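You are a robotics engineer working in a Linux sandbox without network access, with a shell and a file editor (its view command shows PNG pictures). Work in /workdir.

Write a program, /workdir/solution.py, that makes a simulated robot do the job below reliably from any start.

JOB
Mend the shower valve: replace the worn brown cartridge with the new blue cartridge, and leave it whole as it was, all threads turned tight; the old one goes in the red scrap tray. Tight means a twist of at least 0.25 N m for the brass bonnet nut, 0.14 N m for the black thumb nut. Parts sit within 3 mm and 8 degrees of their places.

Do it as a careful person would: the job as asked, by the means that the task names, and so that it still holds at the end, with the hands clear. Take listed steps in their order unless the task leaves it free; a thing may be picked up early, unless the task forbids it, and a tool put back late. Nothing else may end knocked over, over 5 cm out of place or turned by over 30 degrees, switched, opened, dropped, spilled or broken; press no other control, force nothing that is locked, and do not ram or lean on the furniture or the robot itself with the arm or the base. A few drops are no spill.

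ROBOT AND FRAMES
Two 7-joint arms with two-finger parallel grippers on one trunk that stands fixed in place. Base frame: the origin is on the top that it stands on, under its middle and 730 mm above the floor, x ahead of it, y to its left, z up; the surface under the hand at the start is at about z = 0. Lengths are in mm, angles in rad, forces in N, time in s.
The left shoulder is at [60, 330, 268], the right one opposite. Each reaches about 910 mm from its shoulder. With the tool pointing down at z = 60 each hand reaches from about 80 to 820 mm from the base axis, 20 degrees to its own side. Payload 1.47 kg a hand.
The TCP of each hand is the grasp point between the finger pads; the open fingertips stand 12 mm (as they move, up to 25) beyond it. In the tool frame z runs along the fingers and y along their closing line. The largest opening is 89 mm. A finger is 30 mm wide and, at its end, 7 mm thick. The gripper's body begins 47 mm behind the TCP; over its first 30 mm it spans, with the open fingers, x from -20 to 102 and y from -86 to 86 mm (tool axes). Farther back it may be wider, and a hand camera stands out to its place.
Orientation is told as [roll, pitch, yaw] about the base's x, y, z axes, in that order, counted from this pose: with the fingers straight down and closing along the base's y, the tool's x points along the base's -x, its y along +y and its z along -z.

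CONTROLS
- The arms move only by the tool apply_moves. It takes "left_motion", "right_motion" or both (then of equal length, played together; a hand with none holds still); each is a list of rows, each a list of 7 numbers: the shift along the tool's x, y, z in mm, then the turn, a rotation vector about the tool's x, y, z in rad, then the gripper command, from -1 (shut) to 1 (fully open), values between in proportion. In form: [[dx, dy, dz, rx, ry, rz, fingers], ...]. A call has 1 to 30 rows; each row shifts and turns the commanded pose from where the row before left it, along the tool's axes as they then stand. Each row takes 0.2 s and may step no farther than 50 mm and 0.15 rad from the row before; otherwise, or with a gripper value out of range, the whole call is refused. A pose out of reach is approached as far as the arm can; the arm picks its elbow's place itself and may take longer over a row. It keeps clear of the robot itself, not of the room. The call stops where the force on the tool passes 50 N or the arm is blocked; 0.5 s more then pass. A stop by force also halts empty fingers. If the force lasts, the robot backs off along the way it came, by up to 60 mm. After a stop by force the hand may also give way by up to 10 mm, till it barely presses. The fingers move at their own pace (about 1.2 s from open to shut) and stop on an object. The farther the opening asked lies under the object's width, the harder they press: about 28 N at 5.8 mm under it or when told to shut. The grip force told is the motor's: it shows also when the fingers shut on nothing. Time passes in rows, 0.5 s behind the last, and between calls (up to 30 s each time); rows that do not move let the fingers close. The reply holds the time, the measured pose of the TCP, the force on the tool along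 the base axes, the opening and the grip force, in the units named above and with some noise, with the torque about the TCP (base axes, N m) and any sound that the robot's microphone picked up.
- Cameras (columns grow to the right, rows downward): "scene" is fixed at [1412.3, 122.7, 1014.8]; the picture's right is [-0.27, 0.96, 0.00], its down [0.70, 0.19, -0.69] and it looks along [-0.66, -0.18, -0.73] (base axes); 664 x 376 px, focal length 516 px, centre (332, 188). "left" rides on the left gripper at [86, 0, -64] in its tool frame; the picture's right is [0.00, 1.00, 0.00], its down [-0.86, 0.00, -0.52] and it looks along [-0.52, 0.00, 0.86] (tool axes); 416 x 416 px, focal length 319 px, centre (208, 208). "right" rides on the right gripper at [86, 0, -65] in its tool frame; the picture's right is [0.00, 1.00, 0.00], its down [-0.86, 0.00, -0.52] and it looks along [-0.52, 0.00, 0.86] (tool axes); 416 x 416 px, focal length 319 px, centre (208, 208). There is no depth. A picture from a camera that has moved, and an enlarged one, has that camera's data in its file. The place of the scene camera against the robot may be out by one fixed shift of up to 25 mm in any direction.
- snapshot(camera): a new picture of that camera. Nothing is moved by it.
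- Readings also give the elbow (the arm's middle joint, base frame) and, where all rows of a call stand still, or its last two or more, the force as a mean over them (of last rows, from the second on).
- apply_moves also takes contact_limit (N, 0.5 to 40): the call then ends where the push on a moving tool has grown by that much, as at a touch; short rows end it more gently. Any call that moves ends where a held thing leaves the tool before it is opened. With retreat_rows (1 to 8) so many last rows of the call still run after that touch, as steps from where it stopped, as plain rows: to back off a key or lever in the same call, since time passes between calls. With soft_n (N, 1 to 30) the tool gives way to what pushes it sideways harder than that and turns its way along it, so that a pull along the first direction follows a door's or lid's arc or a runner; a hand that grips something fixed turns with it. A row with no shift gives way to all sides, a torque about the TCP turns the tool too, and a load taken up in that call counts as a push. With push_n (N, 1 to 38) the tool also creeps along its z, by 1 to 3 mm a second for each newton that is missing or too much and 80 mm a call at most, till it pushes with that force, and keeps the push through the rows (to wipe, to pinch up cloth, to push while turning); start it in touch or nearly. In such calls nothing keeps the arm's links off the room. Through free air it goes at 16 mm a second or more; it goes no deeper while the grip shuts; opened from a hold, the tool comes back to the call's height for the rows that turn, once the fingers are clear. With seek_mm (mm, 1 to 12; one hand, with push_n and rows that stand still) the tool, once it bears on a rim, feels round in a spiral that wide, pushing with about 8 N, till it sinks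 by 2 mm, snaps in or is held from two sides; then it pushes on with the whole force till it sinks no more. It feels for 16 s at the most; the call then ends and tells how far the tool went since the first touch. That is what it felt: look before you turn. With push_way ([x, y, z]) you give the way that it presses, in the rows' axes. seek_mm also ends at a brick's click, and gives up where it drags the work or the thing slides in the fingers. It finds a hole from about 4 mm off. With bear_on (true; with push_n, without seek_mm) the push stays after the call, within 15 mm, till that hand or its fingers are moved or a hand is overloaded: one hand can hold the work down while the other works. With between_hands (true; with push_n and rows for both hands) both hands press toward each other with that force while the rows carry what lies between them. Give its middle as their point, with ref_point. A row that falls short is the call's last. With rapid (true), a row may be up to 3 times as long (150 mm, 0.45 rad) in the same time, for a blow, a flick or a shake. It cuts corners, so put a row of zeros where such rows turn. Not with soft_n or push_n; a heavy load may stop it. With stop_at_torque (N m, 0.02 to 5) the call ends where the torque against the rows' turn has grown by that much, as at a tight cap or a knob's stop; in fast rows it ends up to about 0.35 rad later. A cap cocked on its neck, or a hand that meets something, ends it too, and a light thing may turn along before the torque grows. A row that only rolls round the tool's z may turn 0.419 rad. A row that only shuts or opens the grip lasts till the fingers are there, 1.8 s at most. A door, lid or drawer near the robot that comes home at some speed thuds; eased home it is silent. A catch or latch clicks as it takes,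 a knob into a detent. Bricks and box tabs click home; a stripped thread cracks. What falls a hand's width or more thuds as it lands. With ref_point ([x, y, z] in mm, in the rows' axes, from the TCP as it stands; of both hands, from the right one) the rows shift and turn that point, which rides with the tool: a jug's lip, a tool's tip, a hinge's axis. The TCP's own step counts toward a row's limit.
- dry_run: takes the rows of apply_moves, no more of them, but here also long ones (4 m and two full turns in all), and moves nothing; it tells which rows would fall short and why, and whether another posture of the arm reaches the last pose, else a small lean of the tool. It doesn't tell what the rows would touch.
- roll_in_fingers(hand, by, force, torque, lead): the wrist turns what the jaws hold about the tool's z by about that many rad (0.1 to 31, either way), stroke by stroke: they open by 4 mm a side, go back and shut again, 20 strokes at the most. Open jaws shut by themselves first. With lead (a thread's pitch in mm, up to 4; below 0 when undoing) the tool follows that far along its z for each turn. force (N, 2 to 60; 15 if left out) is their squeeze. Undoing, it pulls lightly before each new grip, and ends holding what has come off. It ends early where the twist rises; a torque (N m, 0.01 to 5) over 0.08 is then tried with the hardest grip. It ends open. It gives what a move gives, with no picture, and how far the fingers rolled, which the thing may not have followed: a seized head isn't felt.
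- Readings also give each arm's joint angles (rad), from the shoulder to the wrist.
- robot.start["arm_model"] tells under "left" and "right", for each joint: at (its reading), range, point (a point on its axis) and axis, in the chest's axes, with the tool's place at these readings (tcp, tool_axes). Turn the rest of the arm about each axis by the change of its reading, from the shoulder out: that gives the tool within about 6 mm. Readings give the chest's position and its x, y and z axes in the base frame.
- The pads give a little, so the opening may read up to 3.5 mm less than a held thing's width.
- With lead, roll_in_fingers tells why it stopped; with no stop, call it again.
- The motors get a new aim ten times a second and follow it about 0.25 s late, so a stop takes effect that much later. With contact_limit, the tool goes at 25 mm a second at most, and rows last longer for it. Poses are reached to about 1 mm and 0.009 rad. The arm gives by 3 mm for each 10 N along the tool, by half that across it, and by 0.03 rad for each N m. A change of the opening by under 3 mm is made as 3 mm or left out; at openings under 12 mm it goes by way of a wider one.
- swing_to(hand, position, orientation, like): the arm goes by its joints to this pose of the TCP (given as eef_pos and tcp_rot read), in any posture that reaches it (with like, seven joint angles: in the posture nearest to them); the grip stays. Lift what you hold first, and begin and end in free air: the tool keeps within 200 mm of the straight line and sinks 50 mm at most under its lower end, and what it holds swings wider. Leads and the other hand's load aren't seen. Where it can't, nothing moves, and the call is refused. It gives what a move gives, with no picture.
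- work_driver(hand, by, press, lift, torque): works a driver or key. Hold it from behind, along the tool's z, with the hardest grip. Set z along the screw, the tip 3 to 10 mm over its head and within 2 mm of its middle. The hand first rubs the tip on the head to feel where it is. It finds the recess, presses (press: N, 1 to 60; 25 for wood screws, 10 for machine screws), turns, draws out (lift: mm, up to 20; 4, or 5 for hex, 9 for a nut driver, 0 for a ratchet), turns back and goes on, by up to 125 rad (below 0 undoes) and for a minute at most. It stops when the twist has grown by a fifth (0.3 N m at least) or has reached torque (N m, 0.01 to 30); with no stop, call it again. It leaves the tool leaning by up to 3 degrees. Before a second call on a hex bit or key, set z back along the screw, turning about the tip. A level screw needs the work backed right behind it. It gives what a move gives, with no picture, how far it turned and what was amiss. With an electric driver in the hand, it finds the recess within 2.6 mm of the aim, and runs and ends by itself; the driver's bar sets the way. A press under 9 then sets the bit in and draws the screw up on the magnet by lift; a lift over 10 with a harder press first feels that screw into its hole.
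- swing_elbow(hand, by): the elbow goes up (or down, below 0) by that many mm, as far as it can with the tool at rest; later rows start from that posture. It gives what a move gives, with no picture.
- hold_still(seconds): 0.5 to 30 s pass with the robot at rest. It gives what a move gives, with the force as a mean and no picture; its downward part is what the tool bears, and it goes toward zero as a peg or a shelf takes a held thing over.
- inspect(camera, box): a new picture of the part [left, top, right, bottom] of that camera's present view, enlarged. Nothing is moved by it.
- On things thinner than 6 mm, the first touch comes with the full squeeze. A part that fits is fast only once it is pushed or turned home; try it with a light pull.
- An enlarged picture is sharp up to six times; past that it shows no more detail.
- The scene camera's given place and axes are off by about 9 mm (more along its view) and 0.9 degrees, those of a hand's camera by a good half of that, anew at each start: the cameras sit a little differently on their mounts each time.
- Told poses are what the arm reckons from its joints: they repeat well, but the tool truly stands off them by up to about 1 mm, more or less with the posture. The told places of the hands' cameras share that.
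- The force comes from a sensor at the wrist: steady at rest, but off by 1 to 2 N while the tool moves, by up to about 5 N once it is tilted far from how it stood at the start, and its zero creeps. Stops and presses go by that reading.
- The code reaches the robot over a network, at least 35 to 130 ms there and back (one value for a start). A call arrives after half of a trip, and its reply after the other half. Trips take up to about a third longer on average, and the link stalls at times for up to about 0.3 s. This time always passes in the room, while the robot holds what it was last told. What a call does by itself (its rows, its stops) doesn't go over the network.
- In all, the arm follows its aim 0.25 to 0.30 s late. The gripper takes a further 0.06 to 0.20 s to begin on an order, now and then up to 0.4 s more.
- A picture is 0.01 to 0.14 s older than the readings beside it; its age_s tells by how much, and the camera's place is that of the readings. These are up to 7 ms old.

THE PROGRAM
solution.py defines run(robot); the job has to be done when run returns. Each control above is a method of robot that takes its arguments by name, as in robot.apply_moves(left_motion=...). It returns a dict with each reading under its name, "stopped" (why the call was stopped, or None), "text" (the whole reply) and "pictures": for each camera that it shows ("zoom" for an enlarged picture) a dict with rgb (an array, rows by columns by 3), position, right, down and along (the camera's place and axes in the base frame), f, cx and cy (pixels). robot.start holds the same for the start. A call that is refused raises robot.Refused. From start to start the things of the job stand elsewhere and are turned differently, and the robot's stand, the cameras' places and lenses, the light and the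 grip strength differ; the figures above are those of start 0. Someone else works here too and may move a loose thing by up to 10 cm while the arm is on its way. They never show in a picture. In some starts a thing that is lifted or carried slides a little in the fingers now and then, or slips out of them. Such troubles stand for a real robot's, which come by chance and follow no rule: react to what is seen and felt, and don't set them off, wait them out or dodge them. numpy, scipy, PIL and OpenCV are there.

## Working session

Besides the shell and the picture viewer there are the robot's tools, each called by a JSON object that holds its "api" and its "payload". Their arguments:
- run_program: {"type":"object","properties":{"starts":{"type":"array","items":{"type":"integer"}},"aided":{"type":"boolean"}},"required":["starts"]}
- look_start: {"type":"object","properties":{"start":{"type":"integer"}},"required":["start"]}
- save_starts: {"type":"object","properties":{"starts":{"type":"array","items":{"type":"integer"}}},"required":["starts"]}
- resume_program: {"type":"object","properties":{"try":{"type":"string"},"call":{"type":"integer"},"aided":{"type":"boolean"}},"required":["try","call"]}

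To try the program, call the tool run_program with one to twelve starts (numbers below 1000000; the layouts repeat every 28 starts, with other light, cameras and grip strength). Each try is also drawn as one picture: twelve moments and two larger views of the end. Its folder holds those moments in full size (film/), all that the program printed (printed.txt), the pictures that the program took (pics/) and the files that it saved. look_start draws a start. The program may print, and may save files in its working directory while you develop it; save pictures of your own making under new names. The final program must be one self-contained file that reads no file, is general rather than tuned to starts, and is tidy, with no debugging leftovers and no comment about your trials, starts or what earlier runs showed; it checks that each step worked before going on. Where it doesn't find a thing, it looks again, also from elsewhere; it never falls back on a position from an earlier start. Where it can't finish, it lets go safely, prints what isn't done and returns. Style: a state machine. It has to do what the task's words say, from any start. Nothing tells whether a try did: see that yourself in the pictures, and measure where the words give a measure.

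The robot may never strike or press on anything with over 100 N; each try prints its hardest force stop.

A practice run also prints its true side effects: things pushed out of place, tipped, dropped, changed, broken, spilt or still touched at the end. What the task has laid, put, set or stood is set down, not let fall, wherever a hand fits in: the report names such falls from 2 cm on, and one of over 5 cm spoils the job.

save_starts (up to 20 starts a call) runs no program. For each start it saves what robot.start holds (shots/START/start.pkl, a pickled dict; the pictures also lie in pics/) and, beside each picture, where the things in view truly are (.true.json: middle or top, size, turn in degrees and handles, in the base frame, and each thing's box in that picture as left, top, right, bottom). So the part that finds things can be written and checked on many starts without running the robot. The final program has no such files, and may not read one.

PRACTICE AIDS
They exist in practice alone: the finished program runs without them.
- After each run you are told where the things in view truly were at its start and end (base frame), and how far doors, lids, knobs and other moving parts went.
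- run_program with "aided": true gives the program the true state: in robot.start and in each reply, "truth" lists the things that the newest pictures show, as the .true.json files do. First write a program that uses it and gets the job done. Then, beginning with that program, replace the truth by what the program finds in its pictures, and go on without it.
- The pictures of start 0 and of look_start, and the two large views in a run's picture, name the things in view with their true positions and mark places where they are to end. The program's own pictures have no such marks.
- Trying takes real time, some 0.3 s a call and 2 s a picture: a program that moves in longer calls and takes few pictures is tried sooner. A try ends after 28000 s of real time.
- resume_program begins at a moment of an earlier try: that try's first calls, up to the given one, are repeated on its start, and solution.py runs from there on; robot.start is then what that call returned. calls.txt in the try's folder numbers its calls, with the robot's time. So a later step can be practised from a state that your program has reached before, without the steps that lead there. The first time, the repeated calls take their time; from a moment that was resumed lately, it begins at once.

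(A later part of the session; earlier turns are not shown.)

View /workdir/out/a.png

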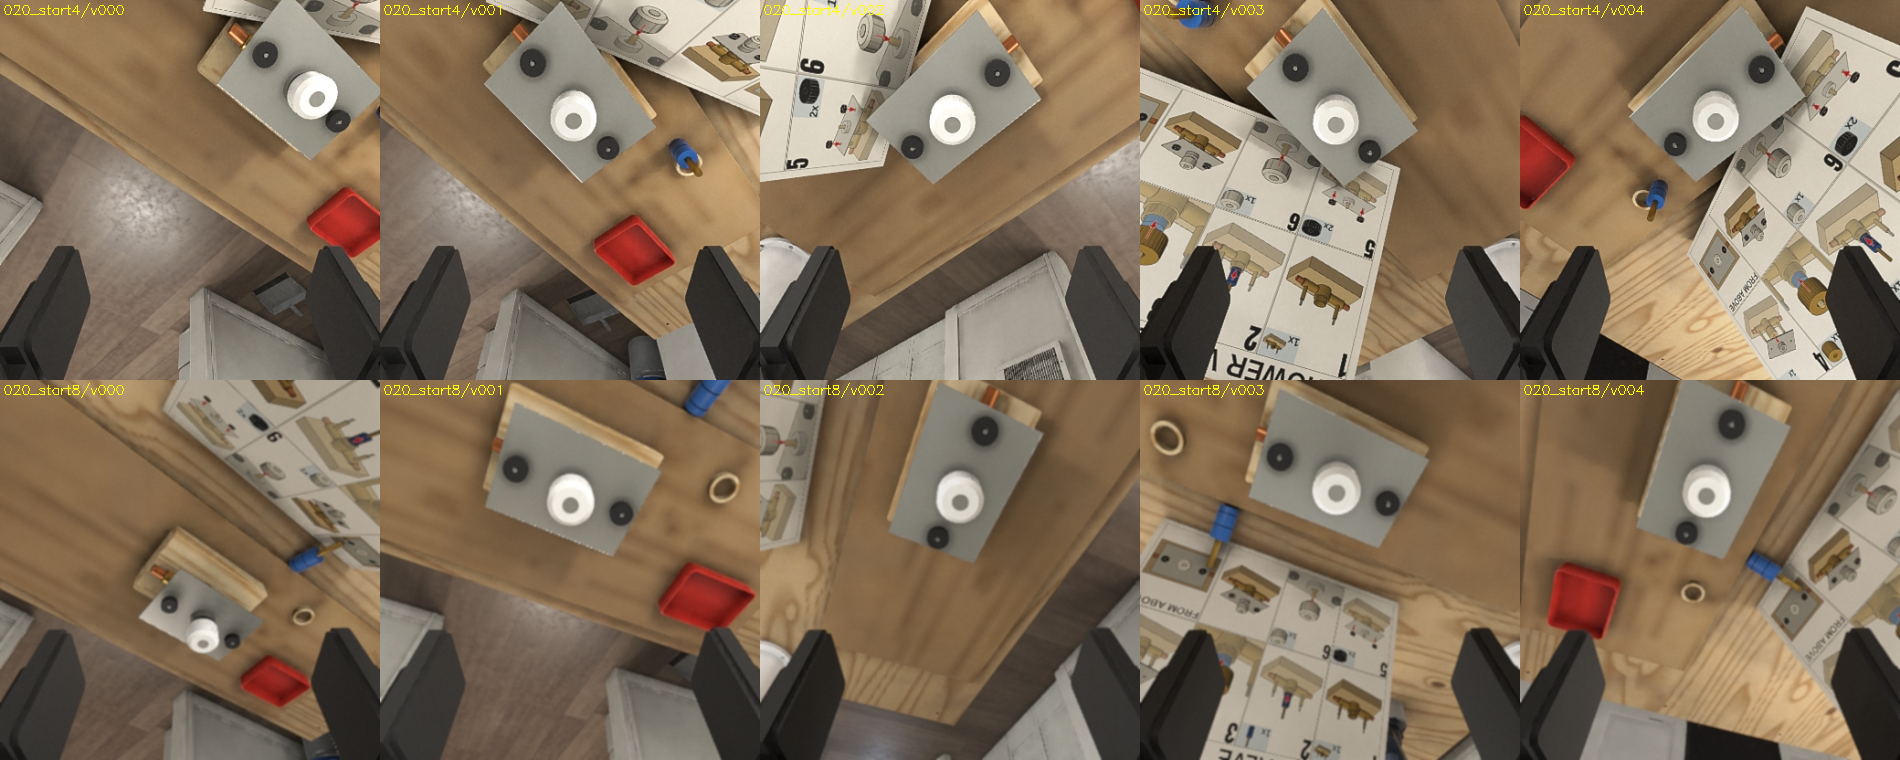

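```bash
cd /workdir && wc -l src/*.py tools/*.py && cat src/00_head.py src/10_geom.py src/20_shape.py src/25_things.py
```

```text
   15 src/00_head.py
  110 src/10_geom.py
  150 src/20_shape.py
   74 src/25_things.py
  270 src/30_view.py
  133 src/40_arm.py
  101 src/50_bench.py
  299 src/60_look.py
  291 src/70_hand.py
  194 src/80_job.py
   34 tools/dev.py
   89 tools/hook.py
  119 tools/lib.py
   12 tools/mont.py
   21 tools/mont0.py
   17 tools/t1.py
   18 tools/t2.py
   27 tools/t3.py
   24 tools/t4.py
   23 tools/t5.py
   15 tools/t6.py
   17 tools/t7.py
 2053 total
"""Mends the shower valve with the right arm and its hand camera.

Every thing is a small solid model. Colour says roughly where it is; fitting the model's edges
to the pictures says exactly where. The same models keep the hand clear of what stands about.
The job itself is the state machine in class Job. Lengths are in mm, angles in rad, forces in N.
"""
import copy
from functools import cached_property, lru_cache
from itertools import chain, count, product

import cv2
import numpy as np
from scipy.optimize import least_squares
from scipy.spatial.transform import Rotation

# ---------------------------------------------------------------- geometry

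X, Y, Z = np.eye(3)
DOWN = np.diag([-1.0, 1.0, -1.0])       # tool axes at roll = pitch = yaw = 0
DEGREE = np.pi / 180


def vec(*values):
    return np.array(values, float)


def unit(v):
    return v / (np.linalg.norm(v, axis=-1, keepdims=True) + 1e-12)


def norm(v):
    return float(np.linalg.norm(v))


def rot(axis_angle):
    return cv2.Rodrigues(np.array(axis_angle, float))[0]


def rotvec(R):
    return Rotation.from_matrix(R).as_rotvec()


def wrap(angle):
    return (angle + np.pi) % (2 * np.pi) - np.pi


def bearing(v):
    return float(np.arctan2(v[1], v[0]))


def heading(angle):
    return vec(np.cos(angle), np.sin(angle), 0)


def flat(v):
    return vec(v[0], v[1], 0)


def around(count):
    return np.arange(count) * 2 * np.pi / count


def angle_between(a, b):
    return float(np.arctan2(norm(np.cross(a, b)), np.dot(a, b)))


def swing(a, b):
    """The least rotation that takes direction a to direction b."""
    axis = np.cross(a, b)
    if norm(axis) < 1e-9:
        axis = np.cross(a, X if abs(a[0]) < 0.9 else Y)
    return rot(unit(axis) * angle_between(a, b))


def hand_axes(side, lean=0.0):
    """Tool axes with the camera toward bearing `side`; `lean` tips the fingers that way."""
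    return rot(heading(side - np.pi / 2) * lean) @ rot(Z * (side + np.pi)) @ DOWN


class Pose:
    """A place and three axes. Calling it maps its own points to the outer frame."""

    def __init__(self, p, R=None):
        self.p = np.array(p, float)
        self.R = np.eye(3) if R is None else np.array(R, float)

    def __call__(self, points):
        return np.asarray(points, float) @ self.R.T + self.p

    def __mul__(self, other):
        return Pose(self(other.p), self.R @ other.R)

    def local(self, points):
        return (np.asarray(points, float) - self.p) @ self.R

    def inverse(self):
        return Pose(-self.p @ self.R, self.R.T)

    def shifted(self, shift):
        return Pose(self.p + shift, self.R)

    def raised_to(self, z):
        return self.shifted(Z * max(0.0, z - self.p[2]))

    def nudged(self, twist, pivot=(0, 0, 0)):
        """Shifted by twist[:3] and turned by twist[3:] about one of its own points."""
        R = rot(twist[3:]) @ self.R
        return Pose(self(pivot) + twist[:3] - R @ pivot, R)

    @property
    def axis(self):
        return self.R[:, 2]

    @property
    def tilt(self):
        return angle_between(self.axis, Z)


def meeting(start, way, other_start, other_way):
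    """How near two lines pass each other, and the point between them there."""
    along = np.linalg.lstsq(np.c_[way, -other_way], other_start - start, rcond=None)[0]
    a, b = start + along[0] * way, other_start + along[1] * other_way
    return norm(a - b), (a + b) / 2


# ---------------------------------------------------------------- shapes

class Shape:
    """A rigid thing made of round walls and boxes, with the edges that a camera sees on it.

    walls: (x, y, low z, high z, low radius, high radius, bore radius)
    boxes: (low corner, high corner)
    rims:  (x, y, z, radius)
    lines: (one end, other end)
    """

    def __init__(self, walls=(), boxes=(), rims=(), lines=()):
        self.walls, self.boxes = list(walls), [(vec(*a), vec(*b)) for a, b in boxes]
        self.rims, self.lines = list(rims), [(vec(*a), vec(*b)) for a, b in lines]

    def __add__(self, other):
        return Shape(self.walls + other.walls, self.boxes + other.boxes,
                     self.rims + other.rims, self.lines + other.lines)

    def at(self, x, y, z):
        d = vec(x, y, z)
        return Shape([(w[0] + x, w[1] + y, w[2] + z, w[3] + z, *w[4:]) for w in self.walls],
                     [(a + d, b + d) for a, b in self.boxes],
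                     [(r[0] + x, r[1] + y, r[2] + z, r[3]) for r in self.rims],
                     [(a + d, b + d) for a, b in self.lines])

    @cached_property
    def hulls(self):
        """The corner points of each wall and each box."""
        ring = np.array([heading(a) for a in around(16)])
        corners = np.array(list(np.ndindex(2, 2, 2)))
        return ([np.vstack([ring * r0 + (x, y, z0), ring * r1 + (x, y, z1)])
                 for x, y, z0, z1, r0, r1, _ in self.walls]
                + [low + corners * (high - low) for low, high in self.boxes])

    @cached_property
    def corners(self):
        return np.vstack(self.hulls)

    @cached_property
    def middle(self):
        return (self.corners.min(0) + self.corners.max(0)) / 2

    @cached_property
    def radius(self):
        return float(np.linalg.norm(self.corners - self.middle, axis=1).max())

    def skin(self, spacing):
        """Points all over the surface."""
        points = []
        for x, y, z0, z1, r0, r1, _ in self.walls:
            ring = np.array([heading(a) for a in around(max(6, int(6.3 * r0 / spacing)))])
            for t in np.linspace(0, 1, 2 + int((z1 - z0) / spacing)):
                points.append(ring * (r0 + t * (r1 - r0)) + (x, y, z0 + t * (z1 - z0)))
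        for low, high in self.boxes:
            counts = 2 + ((high - low) // spacing).astype(int)
            grid = np.array(list(np.ndindex(*counts))) / (counts - 1)
            points.append(low + grid[((grid == 0) | (grid == 1)).any(1)] * (high - low))
        return np.vstack(points)

    def distance(self, points):
        """How far each point lies outside at least; below zero inside."""
        x, y, z = np.moveaxis(points, -1, 0)
        nearest = np.full(x.shape, np.inf)
        for cx, cy, z0, z1, r0, r1, bore in self.walls:
            r = np.hypot(x - cx, y - cy)
            beside = r - (r0 if r0 == r1 else np.interp(z, (z0, z1), (r0, r1)))
            if bore:
                beside = np.maximum(beside, bore - r)
            nearest = np.minimum(nearest, np.maximum(beside, np.maximum(z0 - z, z - z1)))
        for low, high in self.boxes:
            nearest = np.minimum(nearest, np.maximum(low - points, points - high).max(-1))
        return nearest

    def hides(self, points, eye, grown=0.0):
        """Which points cannot be seen from the eye because this shape is in the way."""
        steps = np.r_[0.6:6:0.6, 6:40:1.5, 40:130:2.5][:, None]
        return (self.distance(points[:, None] + steps * unit(eye - points)[:, None]) < grown).any(1)

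    def outline(self, eye, spacing):
        """Points on the edges that the eye sees, and the edges' directions there."""
        points, ways, lines = [], [], list(self.lines)
        for x, y, z, r in self.rims:
            a = around(max(6, int(2 * np.pi * r / spacing)))
            points.append(np.c_[x + r * np.cos(a), y + r * np.sin(a), z + 0 * a])
            ways.append(np.c_[-np.sin(a), np.cos(a), 0 * a])
        for x, y, z0, z1, r0, r1, _ in self.walls:
            to_eye = eye - (x, y, z0)
            cosine = (r0 + (r1 - r0) / (z1 - z0) * to_eye[2]) / (norm(to_eye[:2]) + 1e-9)
            for side in (-1, 1) if abs(cosine) < 1 else ():
                out = heading(bearing(to_eye) + side * np.arccos(cosine))
                lines.append((vec(x, y, z0) + r0 * out, vec(x, y, z1) + r1 * out))
        for a, b in lines:
            count = max(1, int(norm(np.cross(b - a, unit(eye - a))) / spacing))
            points.append(a + np.outer((np.arange(count) + 0.5) / count, b - a))
            ways.append(np.tile(unit(b - a), (count, 1)))
        points, ways = np.vstack(points), np.vstack(ways)
        seen = ~self.hides(points, eye, -0.15)
        return points[seen], ways[seen]


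def turned_part(*walls, rims=()):
    """A round part from its walls (low z, high z, low radius, high radius, bore radius)."""
    edges = {(z, r) for z0, z1, r0, r1, _ in walls for z, r in ((z0, r0), (z1, r1))}
    return Shape([(0, 0, *w) for w in walls], rims=[(0, 0, *e) for e in sorted(edges | set(rims))])


def rectangle(half_x, half_y, z):
    corners = [(half_x * a, half_y * b, z) for a, b in ((1, 1), (-1, 1), (-1, -1), (1, -1))]
    return list(zip(corners, corners[1:] + corners[:1]))


def slab(half_x, half_y, low, high):
    return Shape(boxes=[((-half_x, -half_y, low), (half_x, half_y, high))],
                 lines=rectangle(half_x, half_y, high))


# ---------------------------------------------------------------- the hand

WIDE_OPEN = 89.0
PALM = Shape(boxes=[((20, -24, -100), (102, 24, -47)), ((-20, -30, -77), (20, 30, -47)),
                    ((-38, -55, -160), (38, 55, -77))])
WRIST = turned_part((-300, -160, 50, 50, 0))


def finger_reach(gap):
    """How far the fingertips stand beyond the TCP at this opening."""
    return float(np.interp(gap, [0, 10, 25, 35, 50, 70, 89], [24.8, 25.4, 25.3, 24.9, 23.3, 18.8, 12.5]))


@lru_cache(None)
def fingers(gap):
    """The fingers and their links in the tool frame."""
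    tip, boxes = finger_reach(gap), []
    for side in (-1, 1):
        for half, y0, y1, z0, z1 in ((15, 0, 7, -38, 0), (12, 6, 14, -45, -15), (15, 4, 22, -54, -38),
                                     (15, 8, 41, -85, -52)):
            y = sorted((side * (gap / 2 + y0), side * (gap / 2 + y1)))
            boxes.append(((-half, y[0], tip + z0), (half, y[1], tip + z1)))
    return Shape(boxes=boxes)


@lru_cache(None)
def hand_points(gap):
    """Points all over the hand in the tool frame, and how much room each needs to spare."""
    groups = ((fingers(gap).skin(10), 0), (PALM.skin(14), 5), (WRIST.skin(25), 12))
    return (np.vstack([points for points, _ in groups]),
            np.concatenate([np.full(len(points), spare) for points, spare in groups]))


# ---------------------------------------------------------------- the things of the job

BOARD_TOP = 12.0
CARTRIDGE_SEAT = 59.5

STUD = turned_part((121, 135, 3, 3, 0), (135, 136, 3, 2, 0))
POST = turned_part((75, 118, 6, 6, 0)) + STUD
POSTS = POST.at(60, 0, 0) + POST.at(-60, 0, 0)
NECK = turned_part((50, 84, 23, 23, 15.5), (84, 99.5, 19, 19, 15.5), rims=[(99.5, 15.5)])
PIPES = Shape(boxes=[((-96, -11, 52), (-22, 11, 76)), ((22, -11, 52), (96, 11, 76))])
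VALVE = slab(100, 65, BOARD_TOP, 50) + NECK + PIPES + POSTS

BARREL = turned_part((1.5, 49.5, 14, 14, 0), rims=[(10.5, 14), (28, 14)])
STEM = turned_part((49.5, 91.5, 5, 5, 0), (91.5, 95, 5, 4, 0))
CARTRIDGE = BARREL + STEM + Shape(walls=[(0, 0, 0, 1.5, 12.5, 14, 0)])
BONNET = turned_part((0, 26, 25, 25, 7.25), rims=[(26, 7.25)])
PLATE = (slab(80, 55, 0, 3) + turned_part((3, 17, 20, 20, 8.6), rims=[(17, 8.6)])
         + Shape(rims=[(60, 0, 3, 4), (-60, 0, 3, 4)]))
NUT = turned_part((0, 4, 8, 8, 3.25), (4, 14, 12.5, 12.5, 3.25), rims=[(14, 3.25)])
KNOB = turned_part((0, 6, 17, 17, 0), (6, 27.7, 22, 22, 0), (27.7, 33.3, 22, 17.3, 0), rims=[(33.3, 8)])

BOARD = slab(420, 170, 0, BOARD_TOP).at(0, -50, 0)       # in the valve's frame
TRAY_FLOOR = 4.0
TRAY = Shape(boxes=[((-65, -50, 0), (65, 50, TRAY_FLOOR)),
                    ((-65, -50, 0), (-60, 50, 30)), ((60, -50, 0), (65, 50, 30)),
                    ((-65, -50, 0), (65, -45, 30)), ((-65, 45, 0), (65, 50, 30))],
             lines=rectangle(65, 50, 30) + rectangle(60, 45, 30))
LEAFLET_SLOPE = 63 * DEGREE
SHEET = slab(210, 148.5, -2, 0).at(0, 148.5, 0)          # from the middle of its lower edge
BEHIND_SHEET = Shape(boxes=[((-210, 0, -40), (210, 297, 0))])


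class Thing:
    """Something on the bench. `paints` pairs each colour with the piece that shows it."""

    def __init__(self, name, shape, paints=(), solid=None):
        self.name, self.shape, self.paints = name, shape, paints
        self.solid = solid or shape
        self.pose = None

    @property
    def place(self):
        return self.pose(self.shape.middle)


class Part(Thing):
    """A part of the valve, with its own z along its axis and its origin at its foot.

    seat:    where its foot is on the valve
    grip:    the TCP's height over its foot when it is held along its axis
    waists:  (height, width) of the places where it can be pinched; the first goes with `grip`
    guide:   the piece of the valve that it slips over or into, in the valve's frame
    pitch:   of its thread, if it has one, and `twist` the torque to tighten it with
    """

    def __init__(self, name, shape, paints, seat, grip, waists, guide, pitch=0.0, twist=0.0):
        super().__init__(name, shape, paints)
        self.seat, self.grip, self.waists, self.guide = vec(*seat), grip, waists, guide
        self.pitch, self.twist = pitch, twist
        self.width = waists[0][1]
        self.mouth = guide.corners[:, 2].max()
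        self.round = not shape.boxes
        self.skin = shape.skin(8)
        self.seated = True


def cartridge(name, paints):
    return Part(name, CARTRIDGE, paints, (0, 0, CARTRIDGE_SEAT), 77.5, [(72, 10), (28, 28)], NECK)


def thumb_nut(x):
    return Part("black thumb nut", NUT, [("black", NUT)], (x, 0, 121), 29.5, [(9, 25)], STUD.at(x, 0, 0), 1.0, 0.2)
```

```bash
cd /workdir && cat src/30_view.py src/40_arm.py
```

```text
# ---------------------------------------------------------------- pictures

def ramp(values, off, on):
    return np.clip((values - off) / (on - off), 0, 1)


# How surely a pixel has each colour, from how much warmer, greener and lighter it is than the board.
COLOURS = {
    "blue": lambda warm, green, light: ramp(warm, -0.7, -1.1),
    "red": lambda warm, green, light: ramp(green, -0.2, -0.35),
    "brass": lambda warm, green, light: ramp(warm, 0.12, 0.3) * ramp(green, 0.05, 0.14),
    "brown": lambda warm, green, light: (0.4 + 0.6 * ramp(warm, 0.04, 0.12)) * ramp(green, -0.3, -0.2),
    "grey": lambda warm, green, light: ramp(warm, -0.12, -0.28) * ramp(warm, -1.0, -0.8),
    "black": lambda warm, green, light: ramp(warm, -0.1, -0.25) * ramp(warm, -1.0, -0.8) * ramp(light, 0.0, -0.25),
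    "white": lambda warm, green, light: ramp(warm, -0.12, -0.28) * ramp(light, 0.1, 0.4),
    "paper": lambda warm, green, light: 0.25 + 0.75 * ramp(warm, -0.08, -0.22) * ramp(light, -0.3, 0.0),
    "wood": lambda warm, green, light: ramp(np.abs(warm), 0.2, 0.1) * ramp(np.abs(green), 0.12, 0.06),
}


class Eye:
    """What has been learnt about the hand camera: its true seat, and how the board looks to it."""

    def __init__(self, picture, tool):
        axes = np.array([picture[k] for k in ("right", "down", "along")], float).T
        self.mount = tool.inverse() * Pose(picture["position"], rot(rotvec(axes)))
        self.f, self.centre = picture["f"], vec(picture["cx"], picture["cy"])
        self.wood = vec(135, 105, 72)


class View:
    """One picture of the hand camera. `load` is the shape and pose of what the fingers held."""

    def __init__(self, picture, eye, tool, gap, load=None):
        self.rgb = np.asarray(picture["rgb"], np.float32)
        self.f, self.centre = picture["f"], vec(picture["cx"], picture["cy"]) - 0.5
        self.eye, self.tool, self.gap, self.load = eye, tool, round(gap), load
        self.kept = {}

    def keep(self, key, make):
        if key not in self.kept:
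            self.kept[key] = make()

    def halved(self):
        view = copy.copy(self)
        view.rgb, view.f, view.centre, view.kept = cv2.pyrDown(self.rgb), self.f / 2, self.centre / 2, {}
        return view

    def shrunk(self, point, scale):
        """The view with no less than that many pixels per mm at the point, if it has more."""
        if self.scale(point) < 2 * scale or len(self.rgb) < 100:
            return self
        return self.keep("halved", self.halved).shrunk(point, scale)

    @property
    def camera(self):
        return self.tool * self.eye.mount

    def pixel(self, points, camera=None):
        q = (camera or self.camera).local(points)
        return self.centre + self.f * q[..., :2] / np.maximum(q[..., 2:], 10.0)

    def ray(self, pixel):
        return unit(self.camera.R @ vec(*(pixel - self.centre) / self.f, 1))

    def at_height(self, pixel, z):
        ray, eye = self.ray(pixel), self.camera.p
        return eye + ray * (z - eye[2]) / min(ray[2], -1e-3)

    def scale(self, point):
        """Pixels per mm at that point."""
        return self.f / max(norm(point - self.camera.p), 10.0)

    def silhouette(self, shape, pose):
        mask = np.zeros(self.rgb.shape[:2], np.uint8)
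        camera = self.camera
        for hull in shape.hulls:
            corners = np.round(8 * self.pixel(pose(hull), camera)).astype(np.int32)
            cv2.fillConvexPoly(mask, cv2.convexHull(corners), 1, shift=3)
        return mask

    def shadow_of(self, solids, grown=2):
        """The pixels that these shapes cover, and a few more round them."""
        mask = np.zeros(self.rgb.shape[:2], np.uint8)
        for shape, pose in solids:
            mask |= self.silhouette(shape, pose)
        return cv2.dilate(mask, np.ones((2 * grown + 1, 2 * grown + 1), np.uint8)) > 0

    @property
    def behind_load(self):
        return self.keep("load", lambda: self.shadow_of([self.load] if self.load else []))

    @property
    def behind_hand(self):
        return self.keep("hand", lambda: self.shadow_of([(fingers(self.gap), self.tool)]) | self.behind_load)

    def shows(self, points):
        """Which points are in the picture, and behind neither the fingers nor their load."""
        pixels = np.round(self.pixel(points)).astype(int)
        inside = np.clip(pixels, 2, np.array(self.rgb.shape[1::-1]) - 3)
        seen = (pixels == inside).all(1) & ~self.behind_load[inside[:, 1], inside[:, 0]]
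        doubtful = seen & self.behind_hand[inside[:, 1], inside[:, 0]]
        eye, points = self.tool.local(self.camera.p), self.tool.local(points[doubtful])
        near = eye + (points - eye) * np.minimum(1, 150 / np.linalg.norm(points - eye, axis=1))[:, None]
        seen[doubtful] = ~fingers(self.gap).hides(near, eye, 0.8)
        return seen

    def colour(self, name):
        def make():
            r, g, b = np.log((cv2.GaussianBlur(self.rgb, (0, 0), 0.7) + 6) / (self.eye.wood + 6)).transpose(2, 0, 1)
            return COLOURS[name](r - b, g - (r + b) / 2, (r + g + b) / 3).astype(np.float32)
        return self.keep(name, make)

    def blobs(self, name, known=()):
        """The middles and areas of the patches of that colour which the known shapes don't cover."""
        mask = (self.colour(name) > 0.5) & ~self.behind_hand & ~self.shadow_of(known)
        mask = cv2.morphologyEx(mask.astype(np.uint8), cv2.MORPH_OPEN, np.ones((3, 3), np.uint8))
        _, _, stats, middles = cv2.connectedComponentsWithStats(mask)
        return list(zip(middles[1:], stats[1:, cv2.CC_STAT_AREA]))

    @staticmethod
    def sample(image, pixels):
        grid = np.ascontiguousarray(pixels.reshape(-1, 2), np.float32)
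        count = len(grid)
        grid = np.vstack([grid, np.zeros((256 - count % 256, 2), np.float32)]).reshape(-1, 256, 2)
        values = cv2.remap(image, grid, None, cv2.INTER_LINEAR, borderMode=cv2.BORDER_REPLICATE)
        return values.reshape(grid.size // 2, -1)[:count].reshape(pixels.shape[:-1] + image.shape[2:])

    @property
    def tones(self):
        return self.keep("tones", lambda: cv2.GaussianBlur(16 * np.sqrt(self.rgb + 4), (0, 0), 0.8))

    def edges_of(self, shape, pose):
        """The shape's edge points in sight (own frame), their pixels and the edges' normals."""
        points, ways = shape.outline(pose.local(self.camera.p), 3 / self.scale(pose(shape.middle)))
        seen = self.shows(pose(points))
        points, ways = points[seen], ways[seen]
        pixels = self.pixel(pose(points))
        along = unit(self.pixel(pose(points + 0.1 * ways)) - pixels)
        return points, pixels, along[:, ::-1] * (1, -1)


# ---------------------------------------------------------------- fitting shapes to pictures

WAYS = np.eye(6)                        # a fit may shift along x, y, z and turn about them
SLIDE, RISE, SHIFT, SLIDE_AND_TURN = WAYS[:2], WAYS[2:3], WAYS[:3], WAYS[[0, 1, 5]]


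class Edges:
    """Where a picture shows a shape's edges, looked for within `reach` mm of where they should be."""

    def __init__(self, view, shape, pose, reach):
        place = pose(shape.middle)
        self.view = view = view.shrunk(place, 3 / reach)
        self.window = window = max(2.0, reach * view.scale(place))
        self.points, pixels, self.normals = view.edges_of(shape, pose)
        offsets = 0.5 * np.arange(-round(2 * window) - 2, round(2 * window) + 3)
        across = pixels[:, None] + offsets[:, None] * self.normals[:, None]
        along = self.normals[:, None, ::-1] * (1, -1)
        profile = sum(view.sample(view.tones, across + k * along) for k in (-1, 0, 1)) / 3
        slope = np.sqrt(((profile[:, 2:] - profile[:, :-2]) ** 2).mean(-1))
        left, middle, right, offsets = slope[:, :-2], slope[:, 1:-1], slope[:, 2:], offsets[2:-2]
        merit = np.sqrt(middle) * ((middle >= left) & (middle >= right)) / (1 + (offsets / window) ** 2)
        row, best = np.arange(len(pixels)), merit.argmax(1)
        a, b, c = left[row, best], middle[row, best], right[row, best]
        self.offsets = offsets[best] + 0.25 * np.clip((a - c) / np.minimum(a - 2 * b + c, -1e-6), -1, 1)
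        self.found = (self.normals * pixels).sum(1) + self.offsets
        self.clear = np.where(merit[row, best] > 0, b ** 2 / (b ** 2 + 9), 0)

    def misses(self, pose, camera=None):
        pixels = self.view.pixel(pose(self.points), camera)
        return self.clear * ((self.normals * pixels).sum(1) - self.found) / self.window


def narrowing(reach, least=0.4):
    return np.geomspace(reach, least, 2 + int(np.log(reach / least) / 0.55))


def solve(misses, count):
    return least_squares(misses, np.zeros(count), loss="cauchy", f_scale=0.25, max_nfev=12).x


def fit(shape, pose, views, ways=SLIDE, reach=4.0):
    """Moves the pose in the given ways till the shape's edges lie on those in the pictures."""
    ways = ways / vec(1, 1, 1, *[shape.radius] * 3)
    for window in narrowing(reach):
        edges = [Edges(view, shape, pose, window) for view in views]

        def misses(x):
            moved = pose.nudged(x @ ways, shape.middle)
            return np.concatenate([e.misses(moved) for e in edges] + [0.1 * x / window])

        pose = pose.nudged(solve(misses, len(ways)) @ ways, shape.middle)
    return pose


def fit_mount(shape, pose, views, eye, reach):
    """Fits the shape's place on its level and the camera's true seat to several pictures."""
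    steps = vec(1, 1, 0.01, 1, 1, 1, 0.005, 0.005, 0.005)
    for window in narrowing(reach):
        edges = [Edges(view, shape, pose, window) for view in views]

        def unpack(x):
            return pose.nudged((x * steps)[:3] @ SLIDE_AND_TURN), eye.mount.nudged((x * steps)[3:])

        def misses(x):
            moved, mount = unpack(x)
            return np.concatenate([e.misses(moved, e.view.tool * mount) for e in edges] + [0.1 * x / window])

        pose, eye.mount = unpack(solve(misses, 9))
    return pose


def agreement(shape, pose, views):
    """The share of the shape's edges that the pictures show where the pose puts them."""
    edges = [Edges(view, shape, pose, 1.6) for view in views]
    good = sum((e.clear / (1 + (e.offsets / max(1.0, 0.35 * e.window)) ** 4)).sum() for e in edges)
    return good / max(20, sum(len(e.points) for e in edges))


def best_fit(shape, starts, views, ways, reach, enough=0.75):
    """The best of the fits from several starting poses, and its agreement."""
    best = (None, -1.0)
    for start in starts:
        pose = fit(shape, start, views, ways, reach)
        best = max(best, (pose, agreement(shape, pose, views)), key=lambda found: found[1])
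        if best[1] > enough:
            break
    return best


class Paintwork:
    """Scores poses of a thing by how its pieces cover their colours in some pictures."""

    def __init__(self, thing, place, views, known=()):
        self.shape, self.maps = thing.shape, []
        for view in views:
            view = view.shrunk(place, 18 / thing.shape.radius)
            in_sight = ~view.behind_hand & ~view.shadow_of(known, 0)
            for name, piece in thing.paints:
                self.maps.append((view, piece, ((2 * view.colour(name) - 1) * in_sight).astype(np.float32),
                                  in_sight.astype(np.uint8)))

    def score(self, pose):
        return sum(float(worth[view.silhouette(piece, pose) > 0].sum()) for view, piece, worth, _ in self.maps)

    def share(self, pose):
        """From -1, where the thing's outline holds none of its colours, to 1."""
        area = sum(int((view.silhouette(piece, pose) & in_sight).sum()) for view, piece, _, in_sight in self.maps)
        return self.score(pose) / max(area, 20)

    def climb(self, pose, ways, step):
        """The best pose that ever shorter steps lead to."""
        ways = ways / vec(1, 1, 1, *[self.shape.radius] * 3)
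        best = self.score(pose)
        for _ in range(60):
            before = best
            for way in np.vstack([ways, -ways]):
                trial = pose.nudged(way * step, self.shape.middle)
                score = self.score(trial)
                if score > best:
                    best, pose = score, trial
            if best == before:
                step /= 2
                if step < self.shape.radius / 60:
                    break
        return pose


# ---------------------------------------------------------------- the arm

class Setback(Exception):
    """A step has not worked; the message says how."""


class Dropped(Setback):
    """What the fingers held has slipped out."""


def attitude(pose):
    """A tool pose's lean from straight down (a rotation vector) and its camera's bearing."""
    lean = swing(-Z, pose.axis)
    return rotvec(lean), bearing(lean.T @ pose.R[:, 0])


def line(start, goal, step=45.0, roll=None):
    """Poses a row apart from start to goal. `roll` says which way round the camera goes."""
    (lean0, side0), (lean1, side1) = attitude(start), attitude(goal)
    roll = wrap(side1 - side0) if roll is None else roll
    count = int(np.ceil(max(norm(goal.p - start.p) / step, (abs(roll) + norm(lean1 - lean0)) / 0.14, 1)))
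    return [Pose(start.p + t * (goal.p - start.p), rot(lean0 + t * (lean1 - lean0)) @ hand_axes(side0 + t * roll))
            for t in np.arange(1, count + 1) / count]


class Arm:
    """One arm: its readings, the pose it was last sent to, and moves made of rows."""

    WRIST_LENGTH, WRIST_OFFSET, SPAN, ROLL_RANGE = 247.0, 76.0, 648.0, 2.45

    def __init__(self, robot, side):
        self.robot, self.side = robot, side
        self.shoulder = vec(*robot.start["chest position"]) + robot.start["arm_model"][side]["point"][0]
        self.held_width = None
        self.read(robot.start)
        self.aim, self.opening, self.idle_force = self.pose, self.gap, self.reading

    def read(self, reply):
        self.text, side = reply["text"], self.side
        turn = Rotation.from_euler("xyz", reply[side + "_tcp_rot"]).as_matrix()
        self.pose = Pose(reply[side + "_eef_pos"], turn @ DOWN)
        self.reading = vec(*reply[side + "_wrist_force"])
        self.gap, self.last_joint = reply[side + "_finger_gap"], reply[side + "_joint angles"][6]
        whole = not reply["stopped"] and "out of reach" not in self.text
        if not whole:
            self.aim = self.pose
        if self.held_width and (self.gap < self.held_width - 6 or "left the tool" in self.text):
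            self.held_width = None
            raise Dropped("it slipped out of the fingers")
        return whole

    @property
    def force(self):
        return self.reading - self.idle_force

    def azimuth(self, point):
        return bearing(point - self.shoulder)

    def roll_of(self, pose):
        """How far the camera is turned from pointing away from the shoulder."""
        return wrap(attitude(pose)[1] - self.azimuth(pose((0, 0, -self.WRIST_LENGTH))))

    def roll_to(self, goal):
        """The turn of the camera that leads to the goal without passing the last joint's stop."""
        now = wrap(self.roll_of(self.aim) + self.last_joint) - self.last_joint
        rough = self.roll_of(goal) - now
        return rough + wrap(attitude(goal)[1] - attitude(self.aim)[1] - rough)

    def reaches(self, pose, spare=6.0):
        wrist = pose((0, 0, -self.WRIST_LENGTH)) - self.shoulder
        span = np.hypot(wrist @ pose.axis, norm(np.cross(wrist, pose.axis)) - self.WRIST_OFFSET)
        return (span < self.SPAN - spare and norm(wrist[:2]) > 220 and abs(self.roll_of(pose)) < self.ROLL_RANGE)

    def rows(self, path):
        grip = float(np.clip(2 * self.opening / WIDE_OPEN - 1, -1, 1))
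        return [[*map(float, a.local(b.p)), *map(float, rotvec(a.R.T @ b.R)), grip]
                for a, b in zip([self.aim] + path, path)]

    def could_follow(self, path):
        rows = self.rows(path[::-int(np.ceil(len(path) / 30))][::-1])
        return "would fall short" not in self.robot.dry_run(**{self.side + "_motion": rows})["text"]

    def play(self, path, **options):
        """Sends the tool through the poses, a row each. Tells whether nothing stopped it."""
        for first in range(0, len(path), 30):
            rows = self.rows(path[first:first + 30])
            self.aim = path[first:first + 30][-1]
            if not self.read(self.robot.apply_moves(**{self.side + "_motion": rows}, **options)):
                return False
        return True

    def fly(self, path):
        """A move through free air."""
        goal = path[-1]
        if not self.play(path):
            raise Setback("the arm did not get where it was sent")
        self.idle_force = self.reading
        if norm(self.pose.p - goal.p) > 1.3 or norm(rotvec(self.pose.R.T @ goal.R)) > 0.013:
            self.aim = self.pose
            self.play(line(self.aim, goal))

    def feel(self, goal, limit=4.0):
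        """A slow move that ends at a touch. Tells whether it went all the way."""
        return self.play(line(self.aim, goal, 4.0), contact_limit=limit)

    def lean_on(self, depth):
        """One short step down, or up, that also gives way to any sideways force."""
        sideways = flat(self.force)
        self.play([self.aim.shifted(0.25 * sideways * (norm(sideways) > 1) - Z * depth)])

    def relax(self):
        """Moves till the tool neither pushes nor pulls."""
        for _ in range(6):
            if norm(self.force) < 2.5:
                break
            self.play([self.aim.shifted(self.force * (0.2, 0.2, 0.45))])
        self.aim = self.pose

    def set_fingers(self, opening):
        self.held_width, self.opening = None, opening
        self.play([self.aim])

    def roll_in_fingers(self, **how):
        self.held_width = None
        self.read(self.robot.roll_in_fingers(hand=self.side, **how))
        self.aim, self.opening = self.pose, self.gap

    def picture(self, box=None):
        if box is None:
            return self.robot.snapshot(camera=self.side)["pictures"][self.side]
        return self.robot.inspect(camera=self.side, box=box)["pictures"]["zoom"]
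```

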